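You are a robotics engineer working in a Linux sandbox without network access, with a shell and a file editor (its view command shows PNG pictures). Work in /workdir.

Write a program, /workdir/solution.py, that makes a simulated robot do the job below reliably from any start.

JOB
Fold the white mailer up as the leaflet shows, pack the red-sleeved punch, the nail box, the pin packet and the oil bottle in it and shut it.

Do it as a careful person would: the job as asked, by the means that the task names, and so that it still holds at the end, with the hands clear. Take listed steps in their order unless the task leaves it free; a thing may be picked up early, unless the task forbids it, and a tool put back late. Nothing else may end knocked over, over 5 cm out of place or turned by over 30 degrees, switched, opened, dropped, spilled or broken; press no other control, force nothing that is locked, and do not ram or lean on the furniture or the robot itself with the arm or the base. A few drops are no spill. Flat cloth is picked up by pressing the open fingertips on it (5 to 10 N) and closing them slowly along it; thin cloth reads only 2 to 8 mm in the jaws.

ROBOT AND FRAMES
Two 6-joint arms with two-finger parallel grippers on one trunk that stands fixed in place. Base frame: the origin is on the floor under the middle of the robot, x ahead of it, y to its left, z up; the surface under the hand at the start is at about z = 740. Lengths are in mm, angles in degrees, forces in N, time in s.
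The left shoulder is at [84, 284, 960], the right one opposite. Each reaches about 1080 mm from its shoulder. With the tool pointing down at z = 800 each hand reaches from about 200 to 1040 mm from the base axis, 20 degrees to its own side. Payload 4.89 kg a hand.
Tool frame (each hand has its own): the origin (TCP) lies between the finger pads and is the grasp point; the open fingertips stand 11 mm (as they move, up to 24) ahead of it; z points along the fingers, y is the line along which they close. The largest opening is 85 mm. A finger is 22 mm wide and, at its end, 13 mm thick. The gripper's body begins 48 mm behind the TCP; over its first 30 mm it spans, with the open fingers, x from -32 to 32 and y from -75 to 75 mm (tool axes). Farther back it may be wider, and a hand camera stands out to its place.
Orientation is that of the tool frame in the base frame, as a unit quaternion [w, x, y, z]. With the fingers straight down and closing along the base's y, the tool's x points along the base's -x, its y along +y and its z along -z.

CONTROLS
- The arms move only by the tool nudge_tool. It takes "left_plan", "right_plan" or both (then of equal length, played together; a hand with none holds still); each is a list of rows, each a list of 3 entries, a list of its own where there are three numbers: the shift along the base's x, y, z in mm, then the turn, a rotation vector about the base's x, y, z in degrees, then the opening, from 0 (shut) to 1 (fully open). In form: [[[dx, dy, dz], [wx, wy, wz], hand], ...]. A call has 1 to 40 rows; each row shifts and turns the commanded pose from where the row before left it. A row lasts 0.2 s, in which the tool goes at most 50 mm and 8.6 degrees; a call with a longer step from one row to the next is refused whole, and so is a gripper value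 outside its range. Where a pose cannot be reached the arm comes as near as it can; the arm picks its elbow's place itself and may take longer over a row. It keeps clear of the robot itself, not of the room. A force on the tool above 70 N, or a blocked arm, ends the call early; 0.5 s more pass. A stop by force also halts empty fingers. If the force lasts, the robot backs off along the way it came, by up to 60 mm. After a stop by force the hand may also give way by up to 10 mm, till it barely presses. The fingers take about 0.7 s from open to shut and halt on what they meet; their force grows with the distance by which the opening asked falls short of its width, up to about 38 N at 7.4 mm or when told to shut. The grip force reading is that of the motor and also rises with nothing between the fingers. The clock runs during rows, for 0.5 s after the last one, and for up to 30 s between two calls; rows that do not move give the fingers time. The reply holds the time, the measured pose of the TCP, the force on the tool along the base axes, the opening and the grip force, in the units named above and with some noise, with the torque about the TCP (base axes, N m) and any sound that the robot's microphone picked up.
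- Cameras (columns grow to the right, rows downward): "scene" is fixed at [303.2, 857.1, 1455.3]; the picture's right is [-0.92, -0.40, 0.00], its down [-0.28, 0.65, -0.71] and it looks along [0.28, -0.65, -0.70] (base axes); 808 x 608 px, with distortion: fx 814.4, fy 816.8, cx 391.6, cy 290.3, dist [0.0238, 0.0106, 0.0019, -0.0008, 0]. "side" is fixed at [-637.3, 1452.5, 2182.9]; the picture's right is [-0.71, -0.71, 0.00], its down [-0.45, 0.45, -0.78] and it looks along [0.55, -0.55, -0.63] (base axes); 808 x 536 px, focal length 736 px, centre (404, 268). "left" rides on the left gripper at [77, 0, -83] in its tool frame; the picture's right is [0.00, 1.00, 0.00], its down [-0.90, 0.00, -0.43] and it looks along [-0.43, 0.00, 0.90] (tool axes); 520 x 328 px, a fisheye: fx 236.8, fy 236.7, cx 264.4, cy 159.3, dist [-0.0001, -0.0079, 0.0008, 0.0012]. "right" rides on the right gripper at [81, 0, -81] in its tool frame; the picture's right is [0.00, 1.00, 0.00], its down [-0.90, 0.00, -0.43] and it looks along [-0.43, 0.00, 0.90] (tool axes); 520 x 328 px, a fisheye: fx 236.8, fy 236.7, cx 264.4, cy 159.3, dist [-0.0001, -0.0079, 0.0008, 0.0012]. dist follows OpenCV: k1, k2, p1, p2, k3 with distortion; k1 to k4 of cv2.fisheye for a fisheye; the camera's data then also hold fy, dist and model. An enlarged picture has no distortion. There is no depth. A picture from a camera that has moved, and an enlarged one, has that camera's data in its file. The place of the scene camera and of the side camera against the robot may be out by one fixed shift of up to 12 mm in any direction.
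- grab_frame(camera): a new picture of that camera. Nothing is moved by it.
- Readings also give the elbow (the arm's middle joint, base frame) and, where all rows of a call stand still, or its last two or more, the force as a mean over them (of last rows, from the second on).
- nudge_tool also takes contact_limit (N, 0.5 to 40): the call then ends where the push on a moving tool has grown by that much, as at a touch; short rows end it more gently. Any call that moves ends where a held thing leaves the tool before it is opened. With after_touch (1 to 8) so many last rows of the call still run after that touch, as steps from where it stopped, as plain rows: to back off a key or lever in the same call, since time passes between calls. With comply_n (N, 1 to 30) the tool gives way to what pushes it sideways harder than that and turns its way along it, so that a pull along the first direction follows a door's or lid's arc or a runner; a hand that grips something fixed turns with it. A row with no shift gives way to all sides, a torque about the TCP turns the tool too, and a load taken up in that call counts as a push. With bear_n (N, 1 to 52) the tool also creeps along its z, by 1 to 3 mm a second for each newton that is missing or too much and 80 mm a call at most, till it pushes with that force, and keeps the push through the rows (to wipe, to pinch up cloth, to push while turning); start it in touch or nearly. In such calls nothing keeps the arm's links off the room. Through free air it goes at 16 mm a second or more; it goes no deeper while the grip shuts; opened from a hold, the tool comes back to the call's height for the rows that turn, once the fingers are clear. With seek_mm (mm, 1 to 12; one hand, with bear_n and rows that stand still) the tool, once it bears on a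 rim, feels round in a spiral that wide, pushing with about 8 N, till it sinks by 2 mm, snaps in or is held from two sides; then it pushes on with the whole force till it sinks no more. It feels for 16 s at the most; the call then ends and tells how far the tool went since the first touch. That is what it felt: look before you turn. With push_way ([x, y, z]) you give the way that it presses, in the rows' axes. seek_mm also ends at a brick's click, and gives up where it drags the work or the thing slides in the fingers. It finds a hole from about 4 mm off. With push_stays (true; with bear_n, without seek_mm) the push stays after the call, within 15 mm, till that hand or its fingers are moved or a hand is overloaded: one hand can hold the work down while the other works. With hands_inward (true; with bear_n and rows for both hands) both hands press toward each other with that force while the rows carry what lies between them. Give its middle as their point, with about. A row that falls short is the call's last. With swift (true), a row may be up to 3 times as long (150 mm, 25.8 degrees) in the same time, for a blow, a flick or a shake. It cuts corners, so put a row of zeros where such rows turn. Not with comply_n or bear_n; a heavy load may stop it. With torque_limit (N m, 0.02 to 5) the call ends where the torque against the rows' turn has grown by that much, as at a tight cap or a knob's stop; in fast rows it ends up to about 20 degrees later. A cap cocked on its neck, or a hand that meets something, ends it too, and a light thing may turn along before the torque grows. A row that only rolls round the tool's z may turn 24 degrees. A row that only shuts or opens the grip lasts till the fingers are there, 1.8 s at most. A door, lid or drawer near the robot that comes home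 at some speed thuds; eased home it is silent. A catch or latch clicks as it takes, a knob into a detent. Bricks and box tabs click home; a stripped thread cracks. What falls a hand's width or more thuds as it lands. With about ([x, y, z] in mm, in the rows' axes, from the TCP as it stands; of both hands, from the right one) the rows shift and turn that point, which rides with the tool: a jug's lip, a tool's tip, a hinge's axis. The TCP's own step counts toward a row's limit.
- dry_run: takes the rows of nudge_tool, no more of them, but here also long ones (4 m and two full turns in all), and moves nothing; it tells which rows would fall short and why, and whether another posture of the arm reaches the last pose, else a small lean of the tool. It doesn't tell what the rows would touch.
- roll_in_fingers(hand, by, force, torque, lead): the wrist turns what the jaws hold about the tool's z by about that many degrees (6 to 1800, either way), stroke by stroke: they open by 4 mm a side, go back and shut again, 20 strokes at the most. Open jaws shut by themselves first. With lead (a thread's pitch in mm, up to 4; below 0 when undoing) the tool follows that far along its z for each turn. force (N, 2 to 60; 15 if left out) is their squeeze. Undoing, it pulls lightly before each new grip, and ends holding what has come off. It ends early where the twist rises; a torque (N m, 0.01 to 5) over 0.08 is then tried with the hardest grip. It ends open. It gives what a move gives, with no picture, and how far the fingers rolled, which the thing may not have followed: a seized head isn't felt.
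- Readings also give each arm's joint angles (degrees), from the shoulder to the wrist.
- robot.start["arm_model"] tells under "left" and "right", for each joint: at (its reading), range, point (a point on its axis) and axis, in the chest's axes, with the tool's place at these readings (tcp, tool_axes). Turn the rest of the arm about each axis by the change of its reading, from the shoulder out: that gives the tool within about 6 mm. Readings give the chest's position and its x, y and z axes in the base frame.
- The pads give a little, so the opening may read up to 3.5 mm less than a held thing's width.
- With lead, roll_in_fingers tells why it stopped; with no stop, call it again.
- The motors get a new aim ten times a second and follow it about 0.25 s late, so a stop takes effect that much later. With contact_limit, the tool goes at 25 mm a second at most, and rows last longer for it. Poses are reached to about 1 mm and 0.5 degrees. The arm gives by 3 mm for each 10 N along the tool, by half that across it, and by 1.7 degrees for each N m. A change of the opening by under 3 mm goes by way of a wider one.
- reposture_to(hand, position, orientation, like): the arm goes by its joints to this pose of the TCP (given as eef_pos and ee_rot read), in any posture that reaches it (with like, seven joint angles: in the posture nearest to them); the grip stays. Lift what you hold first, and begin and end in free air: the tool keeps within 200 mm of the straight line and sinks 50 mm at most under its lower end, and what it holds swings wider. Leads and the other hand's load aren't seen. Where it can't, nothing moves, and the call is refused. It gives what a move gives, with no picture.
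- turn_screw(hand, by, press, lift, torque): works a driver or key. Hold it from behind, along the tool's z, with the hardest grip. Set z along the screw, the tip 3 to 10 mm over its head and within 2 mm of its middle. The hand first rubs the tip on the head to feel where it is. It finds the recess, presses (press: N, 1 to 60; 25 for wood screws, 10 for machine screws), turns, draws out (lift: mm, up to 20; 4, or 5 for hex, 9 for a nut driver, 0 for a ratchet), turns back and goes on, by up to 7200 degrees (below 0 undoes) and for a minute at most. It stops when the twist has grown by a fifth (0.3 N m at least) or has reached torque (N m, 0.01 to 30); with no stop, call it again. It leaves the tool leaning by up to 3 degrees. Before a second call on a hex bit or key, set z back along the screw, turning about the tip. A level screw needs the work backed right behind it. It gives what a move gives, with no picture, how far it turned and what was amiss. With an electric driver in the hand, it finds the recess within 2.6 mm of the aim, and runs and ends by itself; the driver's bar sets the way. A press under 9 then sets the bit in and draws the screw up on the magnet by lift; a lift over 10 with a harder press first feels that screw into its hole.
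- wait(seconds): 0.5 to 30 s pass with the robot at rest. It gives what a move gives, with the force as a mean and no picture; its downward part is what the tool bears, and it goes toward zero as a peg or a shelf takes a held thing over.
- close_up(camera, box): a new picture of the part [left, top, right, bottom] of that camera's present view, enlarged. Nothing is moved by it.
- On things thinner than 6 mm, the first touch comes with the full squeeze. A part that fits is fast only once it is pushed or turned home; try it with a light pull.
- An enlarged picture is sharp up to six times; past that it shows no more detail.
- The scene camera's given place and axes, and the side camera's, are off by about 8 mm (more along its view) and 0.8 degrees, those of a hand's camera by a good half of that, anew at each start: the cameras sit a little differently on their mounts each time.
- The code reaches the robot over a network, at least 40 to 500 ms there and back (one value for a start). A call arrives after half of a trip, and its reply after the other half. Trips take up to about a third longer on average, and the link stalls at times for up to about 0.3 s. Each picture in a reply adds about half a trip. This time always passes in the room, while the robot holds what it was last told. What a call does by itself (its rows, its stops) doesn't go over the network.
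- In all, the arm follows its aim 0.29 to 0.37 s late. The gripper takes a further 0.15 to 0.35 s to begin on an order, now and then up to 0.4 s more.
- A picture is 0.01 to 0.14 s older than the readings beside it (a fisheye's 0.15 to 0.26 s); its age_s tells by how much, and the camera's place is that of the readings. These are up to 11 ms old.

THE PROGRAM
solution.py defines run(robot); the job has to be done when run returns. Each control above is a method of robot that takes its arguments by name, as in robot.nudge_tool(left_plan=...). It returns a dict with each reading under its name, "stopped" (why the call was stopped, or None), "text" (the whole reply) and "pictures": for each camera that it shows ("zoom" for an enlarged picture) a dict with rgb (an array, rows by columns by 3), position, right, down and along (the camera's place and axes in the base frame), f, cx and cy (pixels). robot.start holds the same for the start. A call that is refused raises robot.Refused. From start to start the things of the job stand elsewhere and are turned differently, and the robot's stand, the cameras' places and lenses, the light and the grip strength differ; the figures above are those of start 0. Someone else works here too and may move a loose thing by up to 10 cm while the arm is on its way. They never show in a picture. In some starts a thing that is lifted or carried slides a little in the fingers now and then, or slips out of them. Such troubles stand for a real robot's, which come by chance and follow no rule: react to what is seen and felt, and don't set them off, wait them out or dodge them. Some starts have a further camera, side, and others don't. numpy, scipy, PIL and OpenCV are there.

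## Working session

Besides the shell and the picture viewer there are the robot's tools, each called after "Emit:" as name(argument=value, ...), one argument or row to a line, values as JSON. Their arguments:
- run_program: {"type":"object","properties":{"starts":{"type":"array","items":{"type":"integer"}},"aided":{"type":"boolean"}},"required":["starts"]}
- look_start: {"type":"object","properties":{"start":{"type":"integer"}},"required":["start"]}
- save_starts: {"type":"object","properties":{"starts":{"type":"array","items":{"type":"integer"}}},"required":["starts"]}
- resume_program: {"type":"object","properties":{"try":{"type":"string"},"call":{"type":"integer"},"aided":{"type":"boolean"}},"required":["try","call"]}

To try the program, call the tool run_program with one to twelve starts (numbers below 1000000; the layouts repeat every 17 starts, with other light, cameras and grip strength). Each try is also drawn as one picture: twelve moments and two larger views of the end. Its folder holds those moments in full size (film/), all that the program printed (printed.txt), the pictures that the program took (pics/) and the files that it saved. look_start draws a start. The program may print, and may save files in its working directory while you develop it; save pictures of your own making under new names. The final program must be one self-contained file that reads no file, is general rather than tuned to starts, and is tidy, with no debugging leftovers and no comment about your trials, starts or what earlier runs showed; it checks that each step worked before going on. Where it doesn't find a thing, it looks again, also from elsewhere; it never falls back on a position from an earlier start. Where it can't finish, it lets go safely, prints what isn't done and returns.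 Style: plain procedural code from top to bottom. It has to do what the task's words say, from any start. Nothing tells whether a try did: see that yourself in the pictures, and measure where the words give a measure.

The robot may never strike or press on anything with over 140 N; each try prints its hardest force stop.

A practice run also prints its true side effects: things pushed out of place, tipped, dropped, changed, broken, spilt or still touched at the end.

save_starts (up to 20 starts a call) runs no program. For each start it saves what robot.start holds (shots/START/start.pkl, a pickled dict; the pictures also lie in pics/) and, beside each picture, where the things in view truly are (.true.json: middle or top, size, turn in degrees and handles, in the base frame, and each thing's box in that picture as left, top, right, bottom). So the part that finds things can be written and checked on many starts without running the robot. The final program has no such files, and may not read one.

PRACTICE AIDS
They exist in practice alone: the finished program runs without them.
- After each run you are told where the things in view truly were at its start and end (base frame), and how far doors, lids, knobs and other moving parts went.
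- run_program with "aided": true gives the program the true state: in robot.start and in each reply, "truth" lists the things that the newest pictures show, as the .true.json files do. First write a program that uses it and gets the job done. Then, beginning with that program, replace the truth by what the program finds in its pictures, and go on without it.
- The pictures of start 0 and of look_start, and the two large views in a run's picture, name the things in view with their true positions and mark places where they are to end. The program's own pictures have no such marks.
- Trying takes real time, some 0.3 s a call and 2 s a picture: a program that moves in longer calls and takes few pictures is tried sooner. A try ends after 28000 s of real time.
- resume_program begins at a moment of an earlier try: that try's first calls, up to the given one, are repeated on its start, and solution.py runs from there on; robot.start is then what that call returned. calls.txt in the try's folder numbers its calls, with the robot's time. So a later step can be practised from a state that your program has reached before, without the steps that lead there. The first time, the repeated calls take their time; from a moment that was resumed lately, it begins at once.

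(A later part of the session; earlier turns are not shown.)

```bash
cd /workdir && cat src/e_fold.py
```

```text
# ---------------------------------------------------------------- folding the tray
# Card springs back, so each crease is bent well past its place and held there for a while.

def named(part):
    return ('right ' if now.side > 0 else 'left ') + part


def angle_of(name):
    return now.box.folds.get(name, 0)


def on_wall(angle, radius, face=-CARD / 2):
    """How far out from its crease and how high a point on a wall's outer face is."""
    return radius * cos(angle) - face * sin(angle), CARD / 2 + radius * sin(angle) + face * cos(angle)


def at_slots(height, opening=26, rows=1, u=101, front_up=0):
    axes = turn((1, 0, 0), -front_up) @ leaning(45, (-1, 0, 0), (1, 0, 0))
    return at((u, 0, height), axes, opening, x=-11, rows=rows)


def pinch_slots(hand):
    """Let the fingertips' corners drop into the two slots of one side and grip the card between them."""
    move({hand: over(hand, at_slots(24, 48, u=103), 160)})
    press_at(hand, at_slots(7, 48, u=103), 5)
    bear(hand, 5, [shifted(hand, -6 * now.side * now.axes[:, 0], 4), shifted(hand, 0, 4), stay(8, 26), stay(4)])
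    check_hold(hand, 33, 41, 'the slots')


def under_front(angle):
    axes, (out, z) = leaning(35, (0, -1, 0)), on_wall(angle, 60)
    overlap = axes[:, 2] if angle < 55 else vec(0, cos(angle), -sin(angle))
    return at(vec(85, -59 - out, z) + 10 * overlap, axes, x=-11)


def under_lid(angle, away=0):
    point = vec(72, 59 + 195 * cos(angle) + 8 * sin(angle), 195 * sin(angle) - 14 * cos(angle))
    return at(point + (away, 0, 0), leaning(48, flat(22), UP), x=11)


def start_walls():
    """Lift the blank, put the other hand's fingers under a wall, lay the blank down and raise that wall."""
    holder, folder = work_on(1)
    axes = leaning(35, (0, -1, 0))
    pinch_slots(holder)
    if angle_of('front') < 15:
        move({holder: [at_slots(45, rows=4)]})
        move({folder: over(folder, at((85, -150, 25), axes, x=-11), 160) + [under_front(24)]})
        move({holder: [at_slots(28, rows=3, front_up=3), at_slots(11, rows=4, front_up=5.5), at_slots(3, rows=4, front_up=1),
                       stay(1)]})
        bear(holder, 15)
        move({folder: [under_front(a) for a in range(28, 73, 4)] + [stay(2)] + [under_front(a) for a in range(64, 23, -8)]
              + [at((85, -135, 35), axes, x=-11), at((100, -130, 110), leaning(15, (0, -1, 0)), x=-11)]})
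        now.box.folds['front'] = 31
    if angle_of('back') < 15:
        move({holder: [at_slots(55, rows=5)]})
        move({folder: [at((230, -100, 130), UPRIGHT, x=-11), at((200, 235, 130), leaning(48, flat(22), UP), x=11),
                       under_lid(10, 60), under_lid(10)]})
        move({holder: [at_slots(14, rows=6, front_up=-3), at_slots(3, rows=3), stay(1)]})
        bear(holder, 15)
        move({folder: [under_lid(a) for a in range(14, 83, 4)] + [stay(3)] + [under_lid(a) for a in range(70, 25, -6)]
              + [under_lid(25, 70), under_lid(25, 110), at((260, 130, 170), leaning(20, flat(22), UP))]})
        now.box.folds['back'] = 31
    let_go(holder, 48, 60)


def stand_back_wall(folder):
    def on_lid(angle, radius, lean=0):
        out, z = on_wall(angle, radius)
        return at((70, 59 + out, z), leaning(lean, flat(22), (-1, 0, 0)), y=-8)

    def on_back(angle, radius, u=-30):
        out, z = on_wall(angle, radius)
        return at((u, 59 + out, z), leaning(25, (0, 1, 0), (-1, 0, 0)), y=8)

    low = min(25, angle_of('back') - 5)
    move({folder: over(folder, under_lid(low, 110), 200) + [under_lid(low, 70), under_lid(low)]
          + [under_lid(a) for a in range(25, 91, 5)]
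          + [on_lid(a, 195, 1.2 * max(0, 130 - a)) for a in range(95, 136, 5)]})
    move({folder: [on_back(133, 190, 60), on_back(131, 60), on_back(140, 50), on_back(147, 50), stay(30),
                   on_back(131, 60), on_back(125, 190, 60)] + [on_lid(a, 200) for a in range(120, 89, -10)]
          + [on_lid(70, 220), on_lid(80, 290), at((70, 90, 315), pointing((-1, 0, 0)))]}, step=25)
    now.box.folds['back'] = 85


def stand_front_wall(folder):
    def on_front(angle):
        out, z = on_wall(angle, 60 if angle < 90 else 48)
        return at((-70, -59 - out, z - 12 * (angle < 90)), UPRIGHT, x=-11)

    move({folder: [at((0, -140, 300), UPRIGHT, x=-11), at((-70, -140, 20), UPRIGHT, x=-11)]
          + [on_front(a) for a in range(25, 151, 5)] + [stay(34)] + [on_front(a) for a in range(143, 59, -10)]
          + [at((0, -100, 150), UPRIGHT, x=-11)]})
    now.box.folds['front'] = 84


def stand_walls():
    """Hold the blank down by its left panel and bend the back and the front wall until they stay up."""
    holder, folder = work_on(1)
    axes = leaning(12, (-1, 0, 0))
    move({holder: over(holder, at((-205, 0, 24), axes, FULL, x=11), 190)})
    press_at(holder, at((-205, 0, 7), axes, FULL, x=11), 30)
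    if angle_of('back') < 70:
        stand_back_wall(folder)
    if angle_of('front') < 70:
        stand_front_wall(folder)
    let_go(holder, FULL)


def at_front_wall(z, opening=0, out=0, rows=1):
    """The fingers astride the front wall, which leans out by this angle."""
    lean = turn((1, 0, 0), out)
    return at(vec(-50, -59, 0) + lean @ (0, 0, z), lean @ leaning(8, (-1, 0, 0)), opening, x=11, rows=rows)


def hold_front_wall(hand, out):
    move({hand: over(hand, at_front_wall(80, 40, 4), 160)})
    feel_along(hand, [at_front_wall(45, 40, 4)])
    move({hand: [at_front_wall(30, 40, 4), at_front_wall(10, 14, out, 4), at_front_wall(7, 0, out, 4), stay(1)]})
    bear(hand, 20)
    check_hold(hand, 1.5, 6, 'the front wall')


def fold_ears(side):
    """Sweep the two ears of one side round with the shut fingers."""
    def behind_front_ear(angle, z=24):
        radius, corner = 45 if angle <= 90 else 38, 11 * np.clip((90 - angle) / 10, -1, 1) + 8 * (80 < angle < 100)
        return at((117.8 + radius * cos(angle) + 1.5 * sin(angle), -59 + radius * sin(angle) - 1.5 * cos(angle) - corner, z),
                  UPRIGHT)

    def behind_back_ear(angle):
        radius, corner = 46 if angle <= 90 else 38, 11 * np.clip((90 - angle) / 10, -1, 1) + 8 * (80 < angle < 100)
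        facing = min(angle + 15, 90)
        point = vec(104.8, 61.5, 24) + radius * flat(-angle) + 1.5 * flat(90 - angle)
        return at(point + 13 * flat(90 - facing) - corner * flat(-facing), leaning(30 - facing / 9, flat(-facing)))

    holder, folder = work_on(side)
    hold_front_wall(holder, 0)
    move({folder: over(folder, behind_front_ear(-20, 90), 160) + [behind_front_ear(a) for a in range(-20, 141, 10)]
          + [behind_front_ear(148), stay(25)] + [behind_front_ear(a) for a in range(140, 59, -20)]
          + [behind_front_ear(50, 110)]})
    now.box.folds[named('front ear')] = 72
    outward = leaning(30, (1, 0, 0))
    move({folder: [at((215, 0, 110), leaning(20, (1, 0, 0))), at((215, 95, 60), outward), at((155, 95, 24), outward)]
          + [behind_back_ear(a) for a in range(0, 151, 10)] + [stay(25)] + [behind_back_ear(a) for a in range(140, 59, -20)]
          + [at((175, 15, 40), leaning(20, (0, -1, 0))), at((200, 0, 130), UPRIGHT)]})
    now.box.folds[named('back ear')] = 72
    let_go(holder, 30)


def raise_side(side):
    """Tip the tray up, put the fingers under the side panel, set the tray down and bend the outer wall up.

    The front wall is held leaning out: that lifts its ear, which would else jam against the rising wall.
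    """
    def under(u, z, lean=55, rows=1):
        return at((u, -15, z), leaning(lean, (1, 0, 0), (-1, 0, 1)), x=11, rows=rows)

    def on_arc(angle):
        out, z = on_wall(angle, 78)
        return under(108.3 + out, z, np.interp(angle, (60, 90), (55, 40)))

    holder, folder = work_on(side)
    hold_front_wall(holder, 10)
    place, axes, _ = now.aim[holder]
    place = place + 5 * UP
    move({holder: [(place + 24 * UP, turn(now.axes[:, 1], -7 * side) @ axes, None, 5)],
          folder: over(folder, under(255, 50), 130) + [under(255, 22, rows=3)]})
    move({folder: [under(210, 22, rows=2)]})
    move({holder: [(place, axes, None, 6), stay(1)]})
    bear(holder, 20)
    move({folder: [under(202, 48, rows=5), under(185, 50, rows=4)] + [on_arc(a) for a in range(42, 91, 4)]
          + [stay(8), under(160, 75, 40), under(240, 85, 30), at((245, -15, 110), pointing((-1, -1, 0)))]})
    move({holder: [at_front_wall(7, 0, -1, 5), stay(1)]})
    now.box.folds.update({named('outer'): 40, named('front ear'): 86, named('back ear'): 80})
    let_go(holder, 34)


def hold_left_wall(hand):
    def at_wall(v, z, opening=0, rows=1):
        return at((-105, v, z), leaning(10, (0, -1, 0)), opening, rows=rows)

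    move({hand: over(hand, at_wall(-15, 85, 34), 160)})
    feel_along(hand, [at_wall(-8, 50, 34)])
    move({hand: [at_wall(0, 20, 34, 2), at_wall(0, 20, rows=4), stay(2)]})
    check_hold(hand, 7, 13, 'the left wall')
    bear(hand, 20)


def hold_back_ear(hand):
    """Grip the far side's back ear and tip it down until the back wall is almost upright.

    If that wall leans out, its ear props up the double wall's top; if it leans in, its own edge does.
    """
    def at_ear(u, v, z, opening=0, tipped=0, rows=1):
        tip = turn((1, 0, 0), tipped)
        return at(vec(u, 59, 0) + tip @ (0, v - 59, z), tip @ leaning(5, (0, -1, 0)), opening, rows=rows)

    move({hand: over(hand, at_ear(-111, 15, 90, 32), 160)})
    feel_along(hand, [at_ear(-111, 30, 34, 32)])
    move({hand: [at_ear(-105.5, 30, 32, rows=6), stay(3)]})
    check_hold(hand, 1.5, 6, 'the back ear')
    move({hand: [at_ear(-105.5, 30, 32, 0, 86 - angle_of('back'), 5)]})
    bear(hand, 8)


def roll_side(side):
    """Roll the inner wall over the ears, squeeze it against the outer wall and press its tabs home."""
    def pushing(u, z, opening=0, lean=0, rows=1):
        return at((u, 0, z), leaning(lean, (1, 0, 0), (0, -1, 0)), opening, y=-opening / 2, rows=rows)

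    def beyond(u, z, opening=0, lean=0, rows=1):
        return at((u, 0, z), leaning(lean, (1, 0, 0), (0, -1, 0)), opening, y=opening / 2 + 13, rows=rows)

    def astride(inner, outer, z, rows=1):
        return at(((inner + outer) / 2, 0, z), UPRIGHT, outer - inner, rows=rows)

    def on_inner_wall(angle):
        radius = np.interp(angle, (20, 80), (33, 24))
        return beyond(105 - radius * sin(angle) + 3 * cos(angle), 64 + radius * cos(angle) + 2 * sin(angle), 38)

    def swung(angle):
        return astride(100 - 47 * sin(angle), 113, 62 - 47 * cos(angle))

    holder, folder = work_on(side)
    (hold_left_wall if side > 0 else hold_back_ear)(holder)
    if angle_of(named('top')) + angle_of(named('inner')) < 70:
        move({folder: over(folder, beyond(235, 45, 0, 25), 200)
              + [beyond(200, 52, 0, 25, 2), beyond(185, 66, 0, 18, 2), beyond(160, 80, 0, 6, 4), beyond(130, 92, 38, rows=6),
                 beyond(110, 96, 38, rows=3)] + [on_inner_wall(a) for a in range(0, 91, 10)]
              + [beyond(90, 67, 38, rows=2), stay(1)]})
        bear(folder, 25)
        if measured(folder)[0][2] < beyond(90, 54, 38)[0][2]:
            raise Trouble('the finger slipped off the inner wall')
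        move({folder: [beyond(88, 65, 38, rows=2), beyond(65, 64, 38, rows=4), swung(75), swung(70)]})
    else:
        move({folder: over(folder, pushing(165, 90, FULL, 25), 200)
              + [pushing(160, 38, FULL, 25, 4), pushing(111, 46, FULL, 25, 8), pushing(111, 46, 55, 25, 3), astride(57, 113, 42, 6)]})
    move({folder: [swung(a) for a in range(65, 24, -5)] + [astride(82, 112, 17), stay(2)]})
    now.clicks = 0
    now.box.folds.update({named(part): 89 for part in ('outer', 'top', 'inner', 'front ear', 'back ear')}, back=87)
    move({folder: [astride(90, 110, 20.5, 4), astride(96, 110, 22.5, 4), astride(100, 110, 24, 4),
                   astride(105, 105, 24, 5), stay(2)]})
    check_width(folder, 7, 13, 'the double wall')
    move({folder: [astride(105, 105, 16, 3), stay(1)]})
    above, on = (at((103, 0, z), leaning(10, (0, -1, 0)), rows=3) for z in (85, 71))
    move({folder: [astride(98, 112, 20, 5), astride(90, 120, 85, 2), above, on, stay(1)]})
    for newtons in (10, 20, 35):
        if newtons < 30 or now.clicks < 2:
            bear(folder, newtons)
    move({folder: [above]})
    let_go(holder, 14)


def carry_tray(place):
    """Take the tray by its front wall to another place, just clear of the table."""
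    holder, other = work_on(1)
    park(other)
    hold_front_wall(holder, 5)
    move({holder: [at_front_wall(19, 0, 8, 3)]})
    set_frame(place, -90)
    move({holder: [at_front_wall(19, 0, 8, 3), at_front_wall(7, 0, 5, 3), stay(1)]}, step=15, swing=3)
    let_go(holder, 34)
```

```bash
cd /workdir && cat src/f_pack.py src/g_shut.py src/i_run.py src/d_look.py
```

```text
# ---------------------------------------------------------------- picking and packing

SPOTS = {'punch': (0, -24), 'nail box': (-32, 21), 'pin packet': (26, 26), 'oil bottle': (42, 21)}


def grip_point(name, thing):
    """Where the fingertips go: on the punch at the inner end of its sleeve, on the others at the middle."""
    x, y, _ = thing.centre + 17 * (name == 'punch') * thing.way
    return vec(x, y, TABLE + (13 if name == 'punch' else 8))


def best_grip(hand, name, lean, field):
    thing = now.things[name]
    poses = [tip_at(grip_point(name, thing), leaning(lean, s * thing.way), thing.size[1] + 24) for s in (1, -1)]
    costs = [pose_cost(hand, field, *pose[:3]) + abs(posture(hand, *pose[:2])[1]) / 100 for pose in poses]
    return poses[np.argmin(costs)][1], min(costs)


def pick(hand, name, lean):
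    """Look at a thing from just above it and grip it. Tells whether its way points to the camera's side."""
    for _ in range(4):
        before = now.things[name]
        axes = best_grip(hand, name, lean, obstacles(without=name))[0]
        hover = tip_at(grip_point(name, before) + 130 * UP, pointing(axes[:, 0]), FULL)
        move({hand: over(hand, hover, 320) + [stay(3)]})
        thing = now.things[name] = spot_thing(name, [snap(hand)], before.centre) or find_thing(name, [])
        if np.linalg.norm(thing.centre - before.centre) < 20 and abs(thing.way @ before.way) > cos(15):
            break
    else:
        raise Trouble(f'the {name} was not seen clearly')
    forward = np.sign(thing.way @ axes[:, 0])
    point, axes, across = grip_point(name, thing), leaning(lean, forward * thing.way), thing.size[1]
    move({hand: [tip_at(point + (thing.size[2] + 12) * UP, axes, across + 24, 3)]})
    feel_along(hand, [tip_at(point, axes, across + 24)], 8)
    move({hand: [tip_at(point, axes, across - 2, 3), stay(3, 0), stay(1)]})
    check_hold(hand, across - 7, across + 4, f'the {name}')
    return forward


def carry_thing(hand, name, goal):
    """Carry what is held to a pose, at that pose's height and by the freest of a few ways."""
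    (start, _, _), (end, axes, _, _), field = now.aim[hand], goal, obstacles(without=name)
    lift = [shifted(hand, 15 * UP, 2), (vec(*start[:2], end[2]), None, 0, 2)]
    ways = [lift + [(vec(x, y, end[2]), turned, 0, 1), (end, axes, 0, 1)]
            for x in (start[0], end[0], 480, 560) for y in (start[1], end[1]) for turned in (None, axes)]

    def cost(way):
        poses = interpolate(hand, way, 35, 8)
        return path_cost(pose_cost(hand, field, *map(np.array, zip(*poses)))) + len(poses) / 20

    move({hand: min(ways, key=cost)}, step=35)


def set_down(hand, way, opening):
    """Lower what is held along a way until it touches, and open the fingers there."""
    move({hand: [(place, axes, 0, rows) for place, axes, _, rows in way]}, contact_limit=6)
    now.held.clear()
    move({hand: [shifted(hand, UP), stay(4, opening), shifted(hand, 30 * UP, 3)]})


def shift_thing(name, centre, way):
    pick('left', name, 0)
    thing, field = now.things[name], obstacles(without=name)
    point, across = vec(*centre[:2], TABLE + 8), thing.size[1]
    axes = min((pointing(way), pointing(-way)), key=lambda axes: abs(posture('left', point, axes)[1])
               + 100 * pose_cost('left', field, *tip_at(point, axes, across + 24)[:3]))
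    carry_thing('left', name, tip_at(point + 40 * UP, axes, across))
    move({'left': [tip_at(point + 12 * UP, axes, across)[:2] + (0, 2)]})
    set_down('left', [tip_at(point, axes, across)], across + 16)
    thing.centre, thing.way = vec(*centre[:2], thing.centre[2]), way


def in_tray(name, forward, z, du=0, rows=1):
    """The pose that holds a thing at this height over its place in the tray."""
    work_on(1)
    axes = pointing((1, 0, 0)) if name == 'punch' else leaning(18, (0, -1, 0))
    off_middle = -10 * forward * (name in ('punch', 'oil bottle')) * unit(axes[:, 0] * (1, 1, 0))
    return at(vec(*SPOTS[name], z) + (du, 0, 0) + off_middle, axes, now.things[name].size[1])[:2] + (0, rows)


def put_in(hand, name, forward):
    """Lower a thing into the tray. The pin packet is slid along to make room for the bottle."""
    slide = [in_tray(name, forward, 12.5, -32)] if name == 'pin packet' else []
    move({hand: [in_tray(name, forward, 100, 250 if hand == 'right' else -250), in_tray(name, forward, 100)]}, step=35)
    set_down(hand, [in_tray(name, forward, 18 if name == 'punch' else 12.5)] + slide, now.things[name].size[1] + 7)
    if name == 'punch':
        move({hand: [at((-10 * forward, v, z), leaning(lean, (0, -1, 0), (1, 0, 0)), rows=rows) for v, z, lean, rows in
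                     ((-24, 60, 0, 1), (-15, 60, 12, 3), (22, 55, 25, 2), (22, 18, 25, 3), (-4, 17, 12, 8),
                      (-4, 17, 12, 2), (5, 18, 15, 2), (0, 130, 15, 2))]})
    else:
        move({hand: [shifted(hand, 90 * UP, 2)]})
    move({hand: [at((190 if hand == 'right' else -190, -40, 180), now.axes.T @ now.aim[hand][1], 40)]})


def is_in_tray(name, views):
    """Whether the thing's colour, for the white bottle that of its nozzle, shows between the tray's walls."""
    points = grid(np.arange(-98, 99, 2), np.arange(-56, 57, 2), [15]) @ now.axes.T + now.origin
    colour, least = ('green', 5) if name == 'oil bottle' else (THINGS[name][0], 80)
    return max(lookup(getattr(view, colour), project(view, points)).sum() for view in views) >= least


def fetch(name):
    hand = 'right' if name == 'punch' else 'left'
    forward = pick(hand, name, 0 if name == 'punch' else 18)
    carry_thing(hand, name, in_tray(name, forward, 100, 250 if hand == 'right' else -250))
    put_in(hand, name, forward)


def pack(name):
    for _ in range(5):
        attempt(fetch, name)
        if is_in_tray(name, look_at_mailer()):
            del now.things[name]
            return
    raise Trouble(f'the {name} could not be packed')


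# ---------------------------------------------------------------- shutting the lid
# Here the lid's lean is counted from the upright toward the front wall.

def lid_way(lean):
    return vec(0, -sin(lean), cos(lean))


def on_lid(lean, reach):
    return vec(0, 61, 62.5) + reach * lid_way(lean)


def on_tuck(lean, bent, reach, u, face=0):
    return on_lid(lean, 115) + reach * lid_way(lean + bent) + face * lid_way(lean + bent + 90) + (u, 0, 0)


def fold_wings():
    """Grip both wings from above, turn them in and lower the lid until they are between the side walls."""
    def at_wing(side, lean, bent, opening=0, away=0, rows=1):
        work_on(side)
        outward = vec(cos(bent), 0, 0) + sin(bent) * lid_way(lean + 90)
        axes = pointing(outward, -lid_way(lean) * cos(12) - outward * sin(12))
        return at(on_lid(lean, 76) + (96.8, 0, 0) + 26 * outward - away * axes[:, 2], axes, opening, rows=rows)

    def both(*poses):
        move({hand: [at_wing(side, *pose) for pose in poses] for hand, side in zip(HANDS, (-1, 1))})

    lean = angle_of('back') + angle_of('lid') - 88
    bent = {side: angle_of(name) for side, name in ((-1, 'left wing'), (1, 'right wing'))}
    sides = dict(zip(HANDS, (-1, 1)))
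    move({hand: over(hand, at_wing(side, lean, bent[side], 36, 60), 240)
          + [at_wing(side, lean, bent[side], 36, rows=3), at_wing(side, lean, bent[side], rows=4), stay(2)]
          for hand, side in sides.items()})
    for hand in HANDS:
        check_hold(hand, 1.5, 6, 'its wing')
    both(*[(0, a) for a in range(6, 97, 6) if a > min(bent.values())])
    both(*[(a, 95 if a < 40 else 92) for a in range(4, 57, 4)], (56, 92, 0, 0, 10))
    now.held.clear()
    both((56, 90, 24, 0, 3), (50, 90, 24, 70, 3), (20, 60, 24, 110))
    now.box.folds.update({'lid': 34, 'left wing': 86, 'right wing': 86})
    for hand, side in sides.items():
        work_on(side)
        move({hand: [at((210, -50, 250), UPRIGHT, 24)]})


def back_up(hand):
    """Stand the open fingers behind the back wall, so that the light box cannot slide away."""
    z = unit((0.3, -0.72, -1))
    axes = pointing(np.cross(np.cross(z, (0, -1, 0)), z), z)
    move({hand: [at((-270, -20, 200), UPRIGHT, 76)]
          + [at(point, axes, 76, x=11, rows=rows) for point, rows in
             (((-240, 110, 120), 1), ((15, 100, 80), 1), ((15, 80, 42), 3), ((15, 62.5, 42), 4))] + [stay(1)]})


def crease_tuck(hand, lean):
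    """Grip the tuck from the side and bend it in."""
    def at_tuck(lean, bent, opening=0, away=0, rows=1):
        way = lid_way(lean + bent)
        axes = pointing(way, vec(-cos(22), 0, 0) + sin(22) * way)
        return at(on_tuck(lean, bent, 46, 74) - away * axes[:, 2], axes, opening, rows=rows)

    aside = leaning(50, (1, 0.7, 0), (0, -1, 0))
    move({hand: [at((230, 20, 230), aside, 76), at_tuck(lean, 0, 76, 60), at_tuck(lean, 0, 76, rows=3),
                 at_tuck(lean, 0, rows=7), stay(2)]})
    check_hold(hand, 1.5, 6, 'the tuck')
    move({hand: [at_tuck(35 + a / 10, a) for a in range(5, 71, 5)]
          + [at_tuck(43.5, 85, rows=4), at_tuck(44.7, 97, rows=4), stay(3), at_tuck(38, 50, rows=8)]})
    now.held.clear()
    move({hand: [at_tuck(38, 50, 24, rows=3), at_tuck(38, 50, 24, 60, 2), at((200, -50, 220), aside, 46)]})
    now.box.folds['tuck'] = 50


def shut_lid():
    """Crease the tuck, steer it behind the front wall with one finger and press the lid down."""
    def finger(point, lean=20, opening=46, which=1, rows=1):
        axes = leaning(lean, (0, -1, 0), (1, 0, 0))
        return at(point, axes, opening, y=which * opening / 2 * np.sign(-axes[1, 1]), rows=rows)

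    def behind_tuck(bent, above=0, rows=1):
        return finger(on_tuck(33 + 0.22 * (bent - 45), bent, 38, 35, -1.5) + above * UP, rows=rows)

    fence, folder = work_on(-1)
    back_up(fence)
    if angle_of('tuck') < 30:
        crease_tuck(folder, angle_of('lid') + angle_of('back') - 86.5)
    move({folder: [finger((150, -70, 195)), behind_tuck(45, 25), behind_tuck(45, rows=3)]
          + [behind_tuck(a) for a in range(50, 116, 5)]
          + [stay(1), finger((35, -47, 82), rows=6), finger((35, -49, 70), rows=5), stay(1)]})
    resync(fence)
    move({folder: [finger((35, -6, 85), 0, 72, -1, 6), stay(1)],
          fence: [shifted(fence, now.axes @ (0, 25, 10), 3), shifted(fence, now.axes @ (100, 40, 100), 3)]})
    move({folder: [finger((35, -6, 66), 0, 72, -1, 8), stay(1)]})
    bear(folder, 12, [stay(15)])
    move({folder: [shifted(folder, 15 * UP, 5), shifted(folder, 100 * UP, 2)], fence: [at((-220, 20, 200), UPRIGHT, 76)]})
    now.box.folds.update(back=91, lid=87, tuck=92)


# ---------------------------------------------------------------- the job
# A step comes with its arguments and the least angles at which it must leave its creases.

FIRST_FOLDS = (
    (start_walls, (), {'front': 15, 'back': 15}),
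    (stand_walls, (), {'front': 70, 'back': 70}),
    (fold_ears, (1,), {'right front ear': 45, 'right back ear': 45}),
    (fold_ears, (-1,), {'left front ear': 45, 'left back ear': 45}),
    (raise_side, (-1,), {'left outer': 25, 'left top': -20, 'back': 60}))
LAST_FOLDS = (
    (raise_side, (1,), {'right outer': 25, 'right top': -20, 'back': 60}),
    (roll_side, (-1,), {'left outer': 80, 'left top': 20, 'left inner': 60, 'back': 60}),
    (roll_side, (1,), {'right outer': 80, 'right top': 20, 'right inner': 60}))
SHUTTING = (
    (fold_wings, (), {'lid': 22, 'left wing': 70, 'right wing': 70}),
    (shut_lid, (), {'lid': 80, 'tuck': 70}))


def work_through(steps):
    """Do each step and look at what it did; try again where it fell short."""
    for step, arguments, least in steps:
        for _ in range(3):
            attempt(step, *arguments)
            look_at_mailer(least)
            short = [name for name, angle in least.items() if angle_of(name) < angle]
            if not short:
                break
        else:
            raise Trouble(f'not folded far enough: {", ".join(short)}')


def take_to(place, carry):
    """Carry the mailer until it is seen at its place."""
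    for _ in range(6):
        if np.linalg.norm(now.origin[:2] - place) < 15 and abs(wrap(heading(now.axes[:, 0]) + 90)) < 5:
            return
        attempt(carry, place)
        look_at_mailer()
    raise Trouble('the mailer could not be brought to its place')


def survey():
    views = calibrate() + look(STATIONS[0]) + look(STATIONS[1])
    now.things = {name: find_thing(name, views) for name in THINGS}
    map_table(views)


def free_blank():
    """Slide the blank out from anything that it lies against, so that it can be lifted."""
    for _ in range(4):
        survey()
        if distance_from(now.fixed)[cells(pose_mailer(now.box)[0])].min() > 25:
            return
        attempt(slide_blank_off)
    raise Trouble('the blank is caught')


def make_room():
    """Choose where to fold the first side, where the last and where to pack, and clear these places."""
    first = choose_place(FIRST_FOLDS, {}, vec(570, -20))
    trials = [rehearse(FIRST_FOLDS, first, {})]
    second = choose_place(LAST_FOLDS, trials[0].box.folds, first)
    trials.append(rehearse(((carry_tray, (second,), {}),) + LAST_FOLDS, first, trials[0].box.folds))
    packing = tuple((put_in, (HANDS[name == 'punch'], name, 1), {}) for name in THINGS) + SHUTTING
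    third = choose_place(packing, trials[1].box.folds, vec(590, min(second[1], 30)))
    trials.append(rehearse(((carry_tray, (third,), {}),) + packing, second, trials[1].box.folds))
    trials[2].box.folds = trials[1].box.folds
    trials[2].box.origin = vec(*third, TABLE)
    clear_the_way(trials)
    return first, second, third


def run(robot):
    vars(now).update(robot=robot, reply=robot.start, held={}, clicks=0, rehearsal=None, wood={}, calibrated=False,
                     mount={hand: np.zeros(6) for hand in HANDS}, side=1, things={})
    now.aim = {hand: (*measured(hand), min(FULL, width(hand))) for hand in HANDS}
    undone = ['folding the mailer', *(f'packing the {name}' for name in THINGS), 'shutting the lid']
    try:
        find_blank([prepare(hand, robot.start['pictures'][hand]) for hand in HANDS])
        free_blank()
        first, second, third = make_room()
        look_at_mailer()
        take_to(first, bring_blank)
        work_through(FIRST_FOLDS)
        take_to(second, carry_tray)
        work_through(LAST_FOLDS)
        undone.pop(0)
        take_to(third, carry_tray)
        for name in THINGS:
            pack(name)
            undone.pop(0)
        work_through(SHUTTING)
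        print('The mailer is folded, packed and shut.')
    except Trouble as trouble:
        withdraw()
        print(f'Stopped because {trouble}. Not done: {", ".join(undone)}.')
# ---------------------------------------------------------------- looking
# A station is the place of the TCP and the roll of the upright tool.

STATIONS = ({'left': (500, 200, 1120, 0), 'right': (500, -200, 1120, 0)},
            {'left': (450, 480, 1100, 0), 'right': (680, -150, 1100, 0)},
            {'left': (640, 300, 1130, 0), 'right': (470, -420, 1100, 0)})


def go_to(stations):
    move({hand: over(hand, (within_reach(hand, vec(*place), rolled(roll)), rolled(roll), FULL, 1), 300) + [stay(3)]
          for hand, (*place, roll) in stations.items()})


def snap(hand):
    return prepare(hand, now.robot.grab_frame(camera=hand)['pictures'][hand])


def look(stations):
    go_to(stations)
    return [snap(hand) for hand in stations]


def beside_mailer(roll=0):
    x, y, _ = now.origin + (45 * now.axes[:, 1] if angle_of('back') < 15 else 0) - (40 * cos(roll), 0, 0)
    return {'left': (x, y + 190, 1045, -roll), 'right': (x, y - 190, 1045, roll)}


def find_blank(views=None):
    """Find the flat blank in these views, or else in new ones."""
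    for stations in STATIONS[:1] + STATIONS:
        views = views or look(stations)
        now.box = SimpleNamespace(origin=vec(640, 0, TABLE), axes=np.eye(3), folds={})
        search_mailer(views[1:], now.box, 300, 180, 15)
        search_mailer(views, now.box, 18, 6, 6)
        if fit_mailer(views, now.box, {}, rise=6)[0] > 0.7:
            set_frame(now.box.origin, heading(now.box.axes[:, 0]))
            return views
        views = None
    raise Trouble('the mailer was not found')


def calibrate():
    """Learn how the hand cameras sit on their mounts from the flat blank, seen with the tools rolled three ways."""
    box = now.box
    for least in (0.95, 0.92, 0.88, 0.84, 0.8):
        x, y, _ = now.origin + 45 * now.axes[:, 1]
        views = [view for roll, z in ((-80, 1060), (80, 1060), (0, 1130))
                 for view in look({'left': (x, y + 140, z, roll), 'right': (x, y - 140, z, roll)})]
        box.origin, box.axes = now.origin, now.axes
        search_mailer(views[-2:], box, 120, 24, 12)
        search_mailer(views[-2:], box, 12, 4, 4)
        for rise in (0.5, 4):
            share, _ = fit_mailer(views, box, {'back': 1, 'lid': 1, 'tuck': 1}, rise, learn=True)
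            now.origin, now.axes = box.origin, box.axes
            if share > least:
                now.calibrated = True
                return views
    raise Trouble('the blank was not seen clearly')


def look_at_mailer(worked=()):
    """Fit the mailer's model to new pictures. The creases just worked on may stand at any angle."""
    box = now.box
    box.origin, box.axes = now.origin, now.axes
    for roll, reach, swing, step in ((0, 12, 4, 4), (70, 42, 12, 6), (0, 135, 36, 9)):
        views = look(beside_mailer(roll))
        search_mailer(views, box, reach, swing, step)
        search_folds(views, box, list(worked))
        share, unsure = fit_mailer(views, box, {name: 8 if name in worked else 2 for name in list(PANELS)[1:]})
        if share > 0.7 and unsure < 1.5:
            set_frame(box.origin, heading(box.axes[:, 0]))
            return views
    raise Trouble('the mailer was not seen clearly')


def find_thing(name, views):
    """Find a thing in these views, or else in more of them."""
    for stations in STATIONS + STATIONS[:1]:
        thing = spot_thing(name, views)
        if thing:
            return thing
        views = views + look(stations)
    raise Trouble(f'the {name} was not found')
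```

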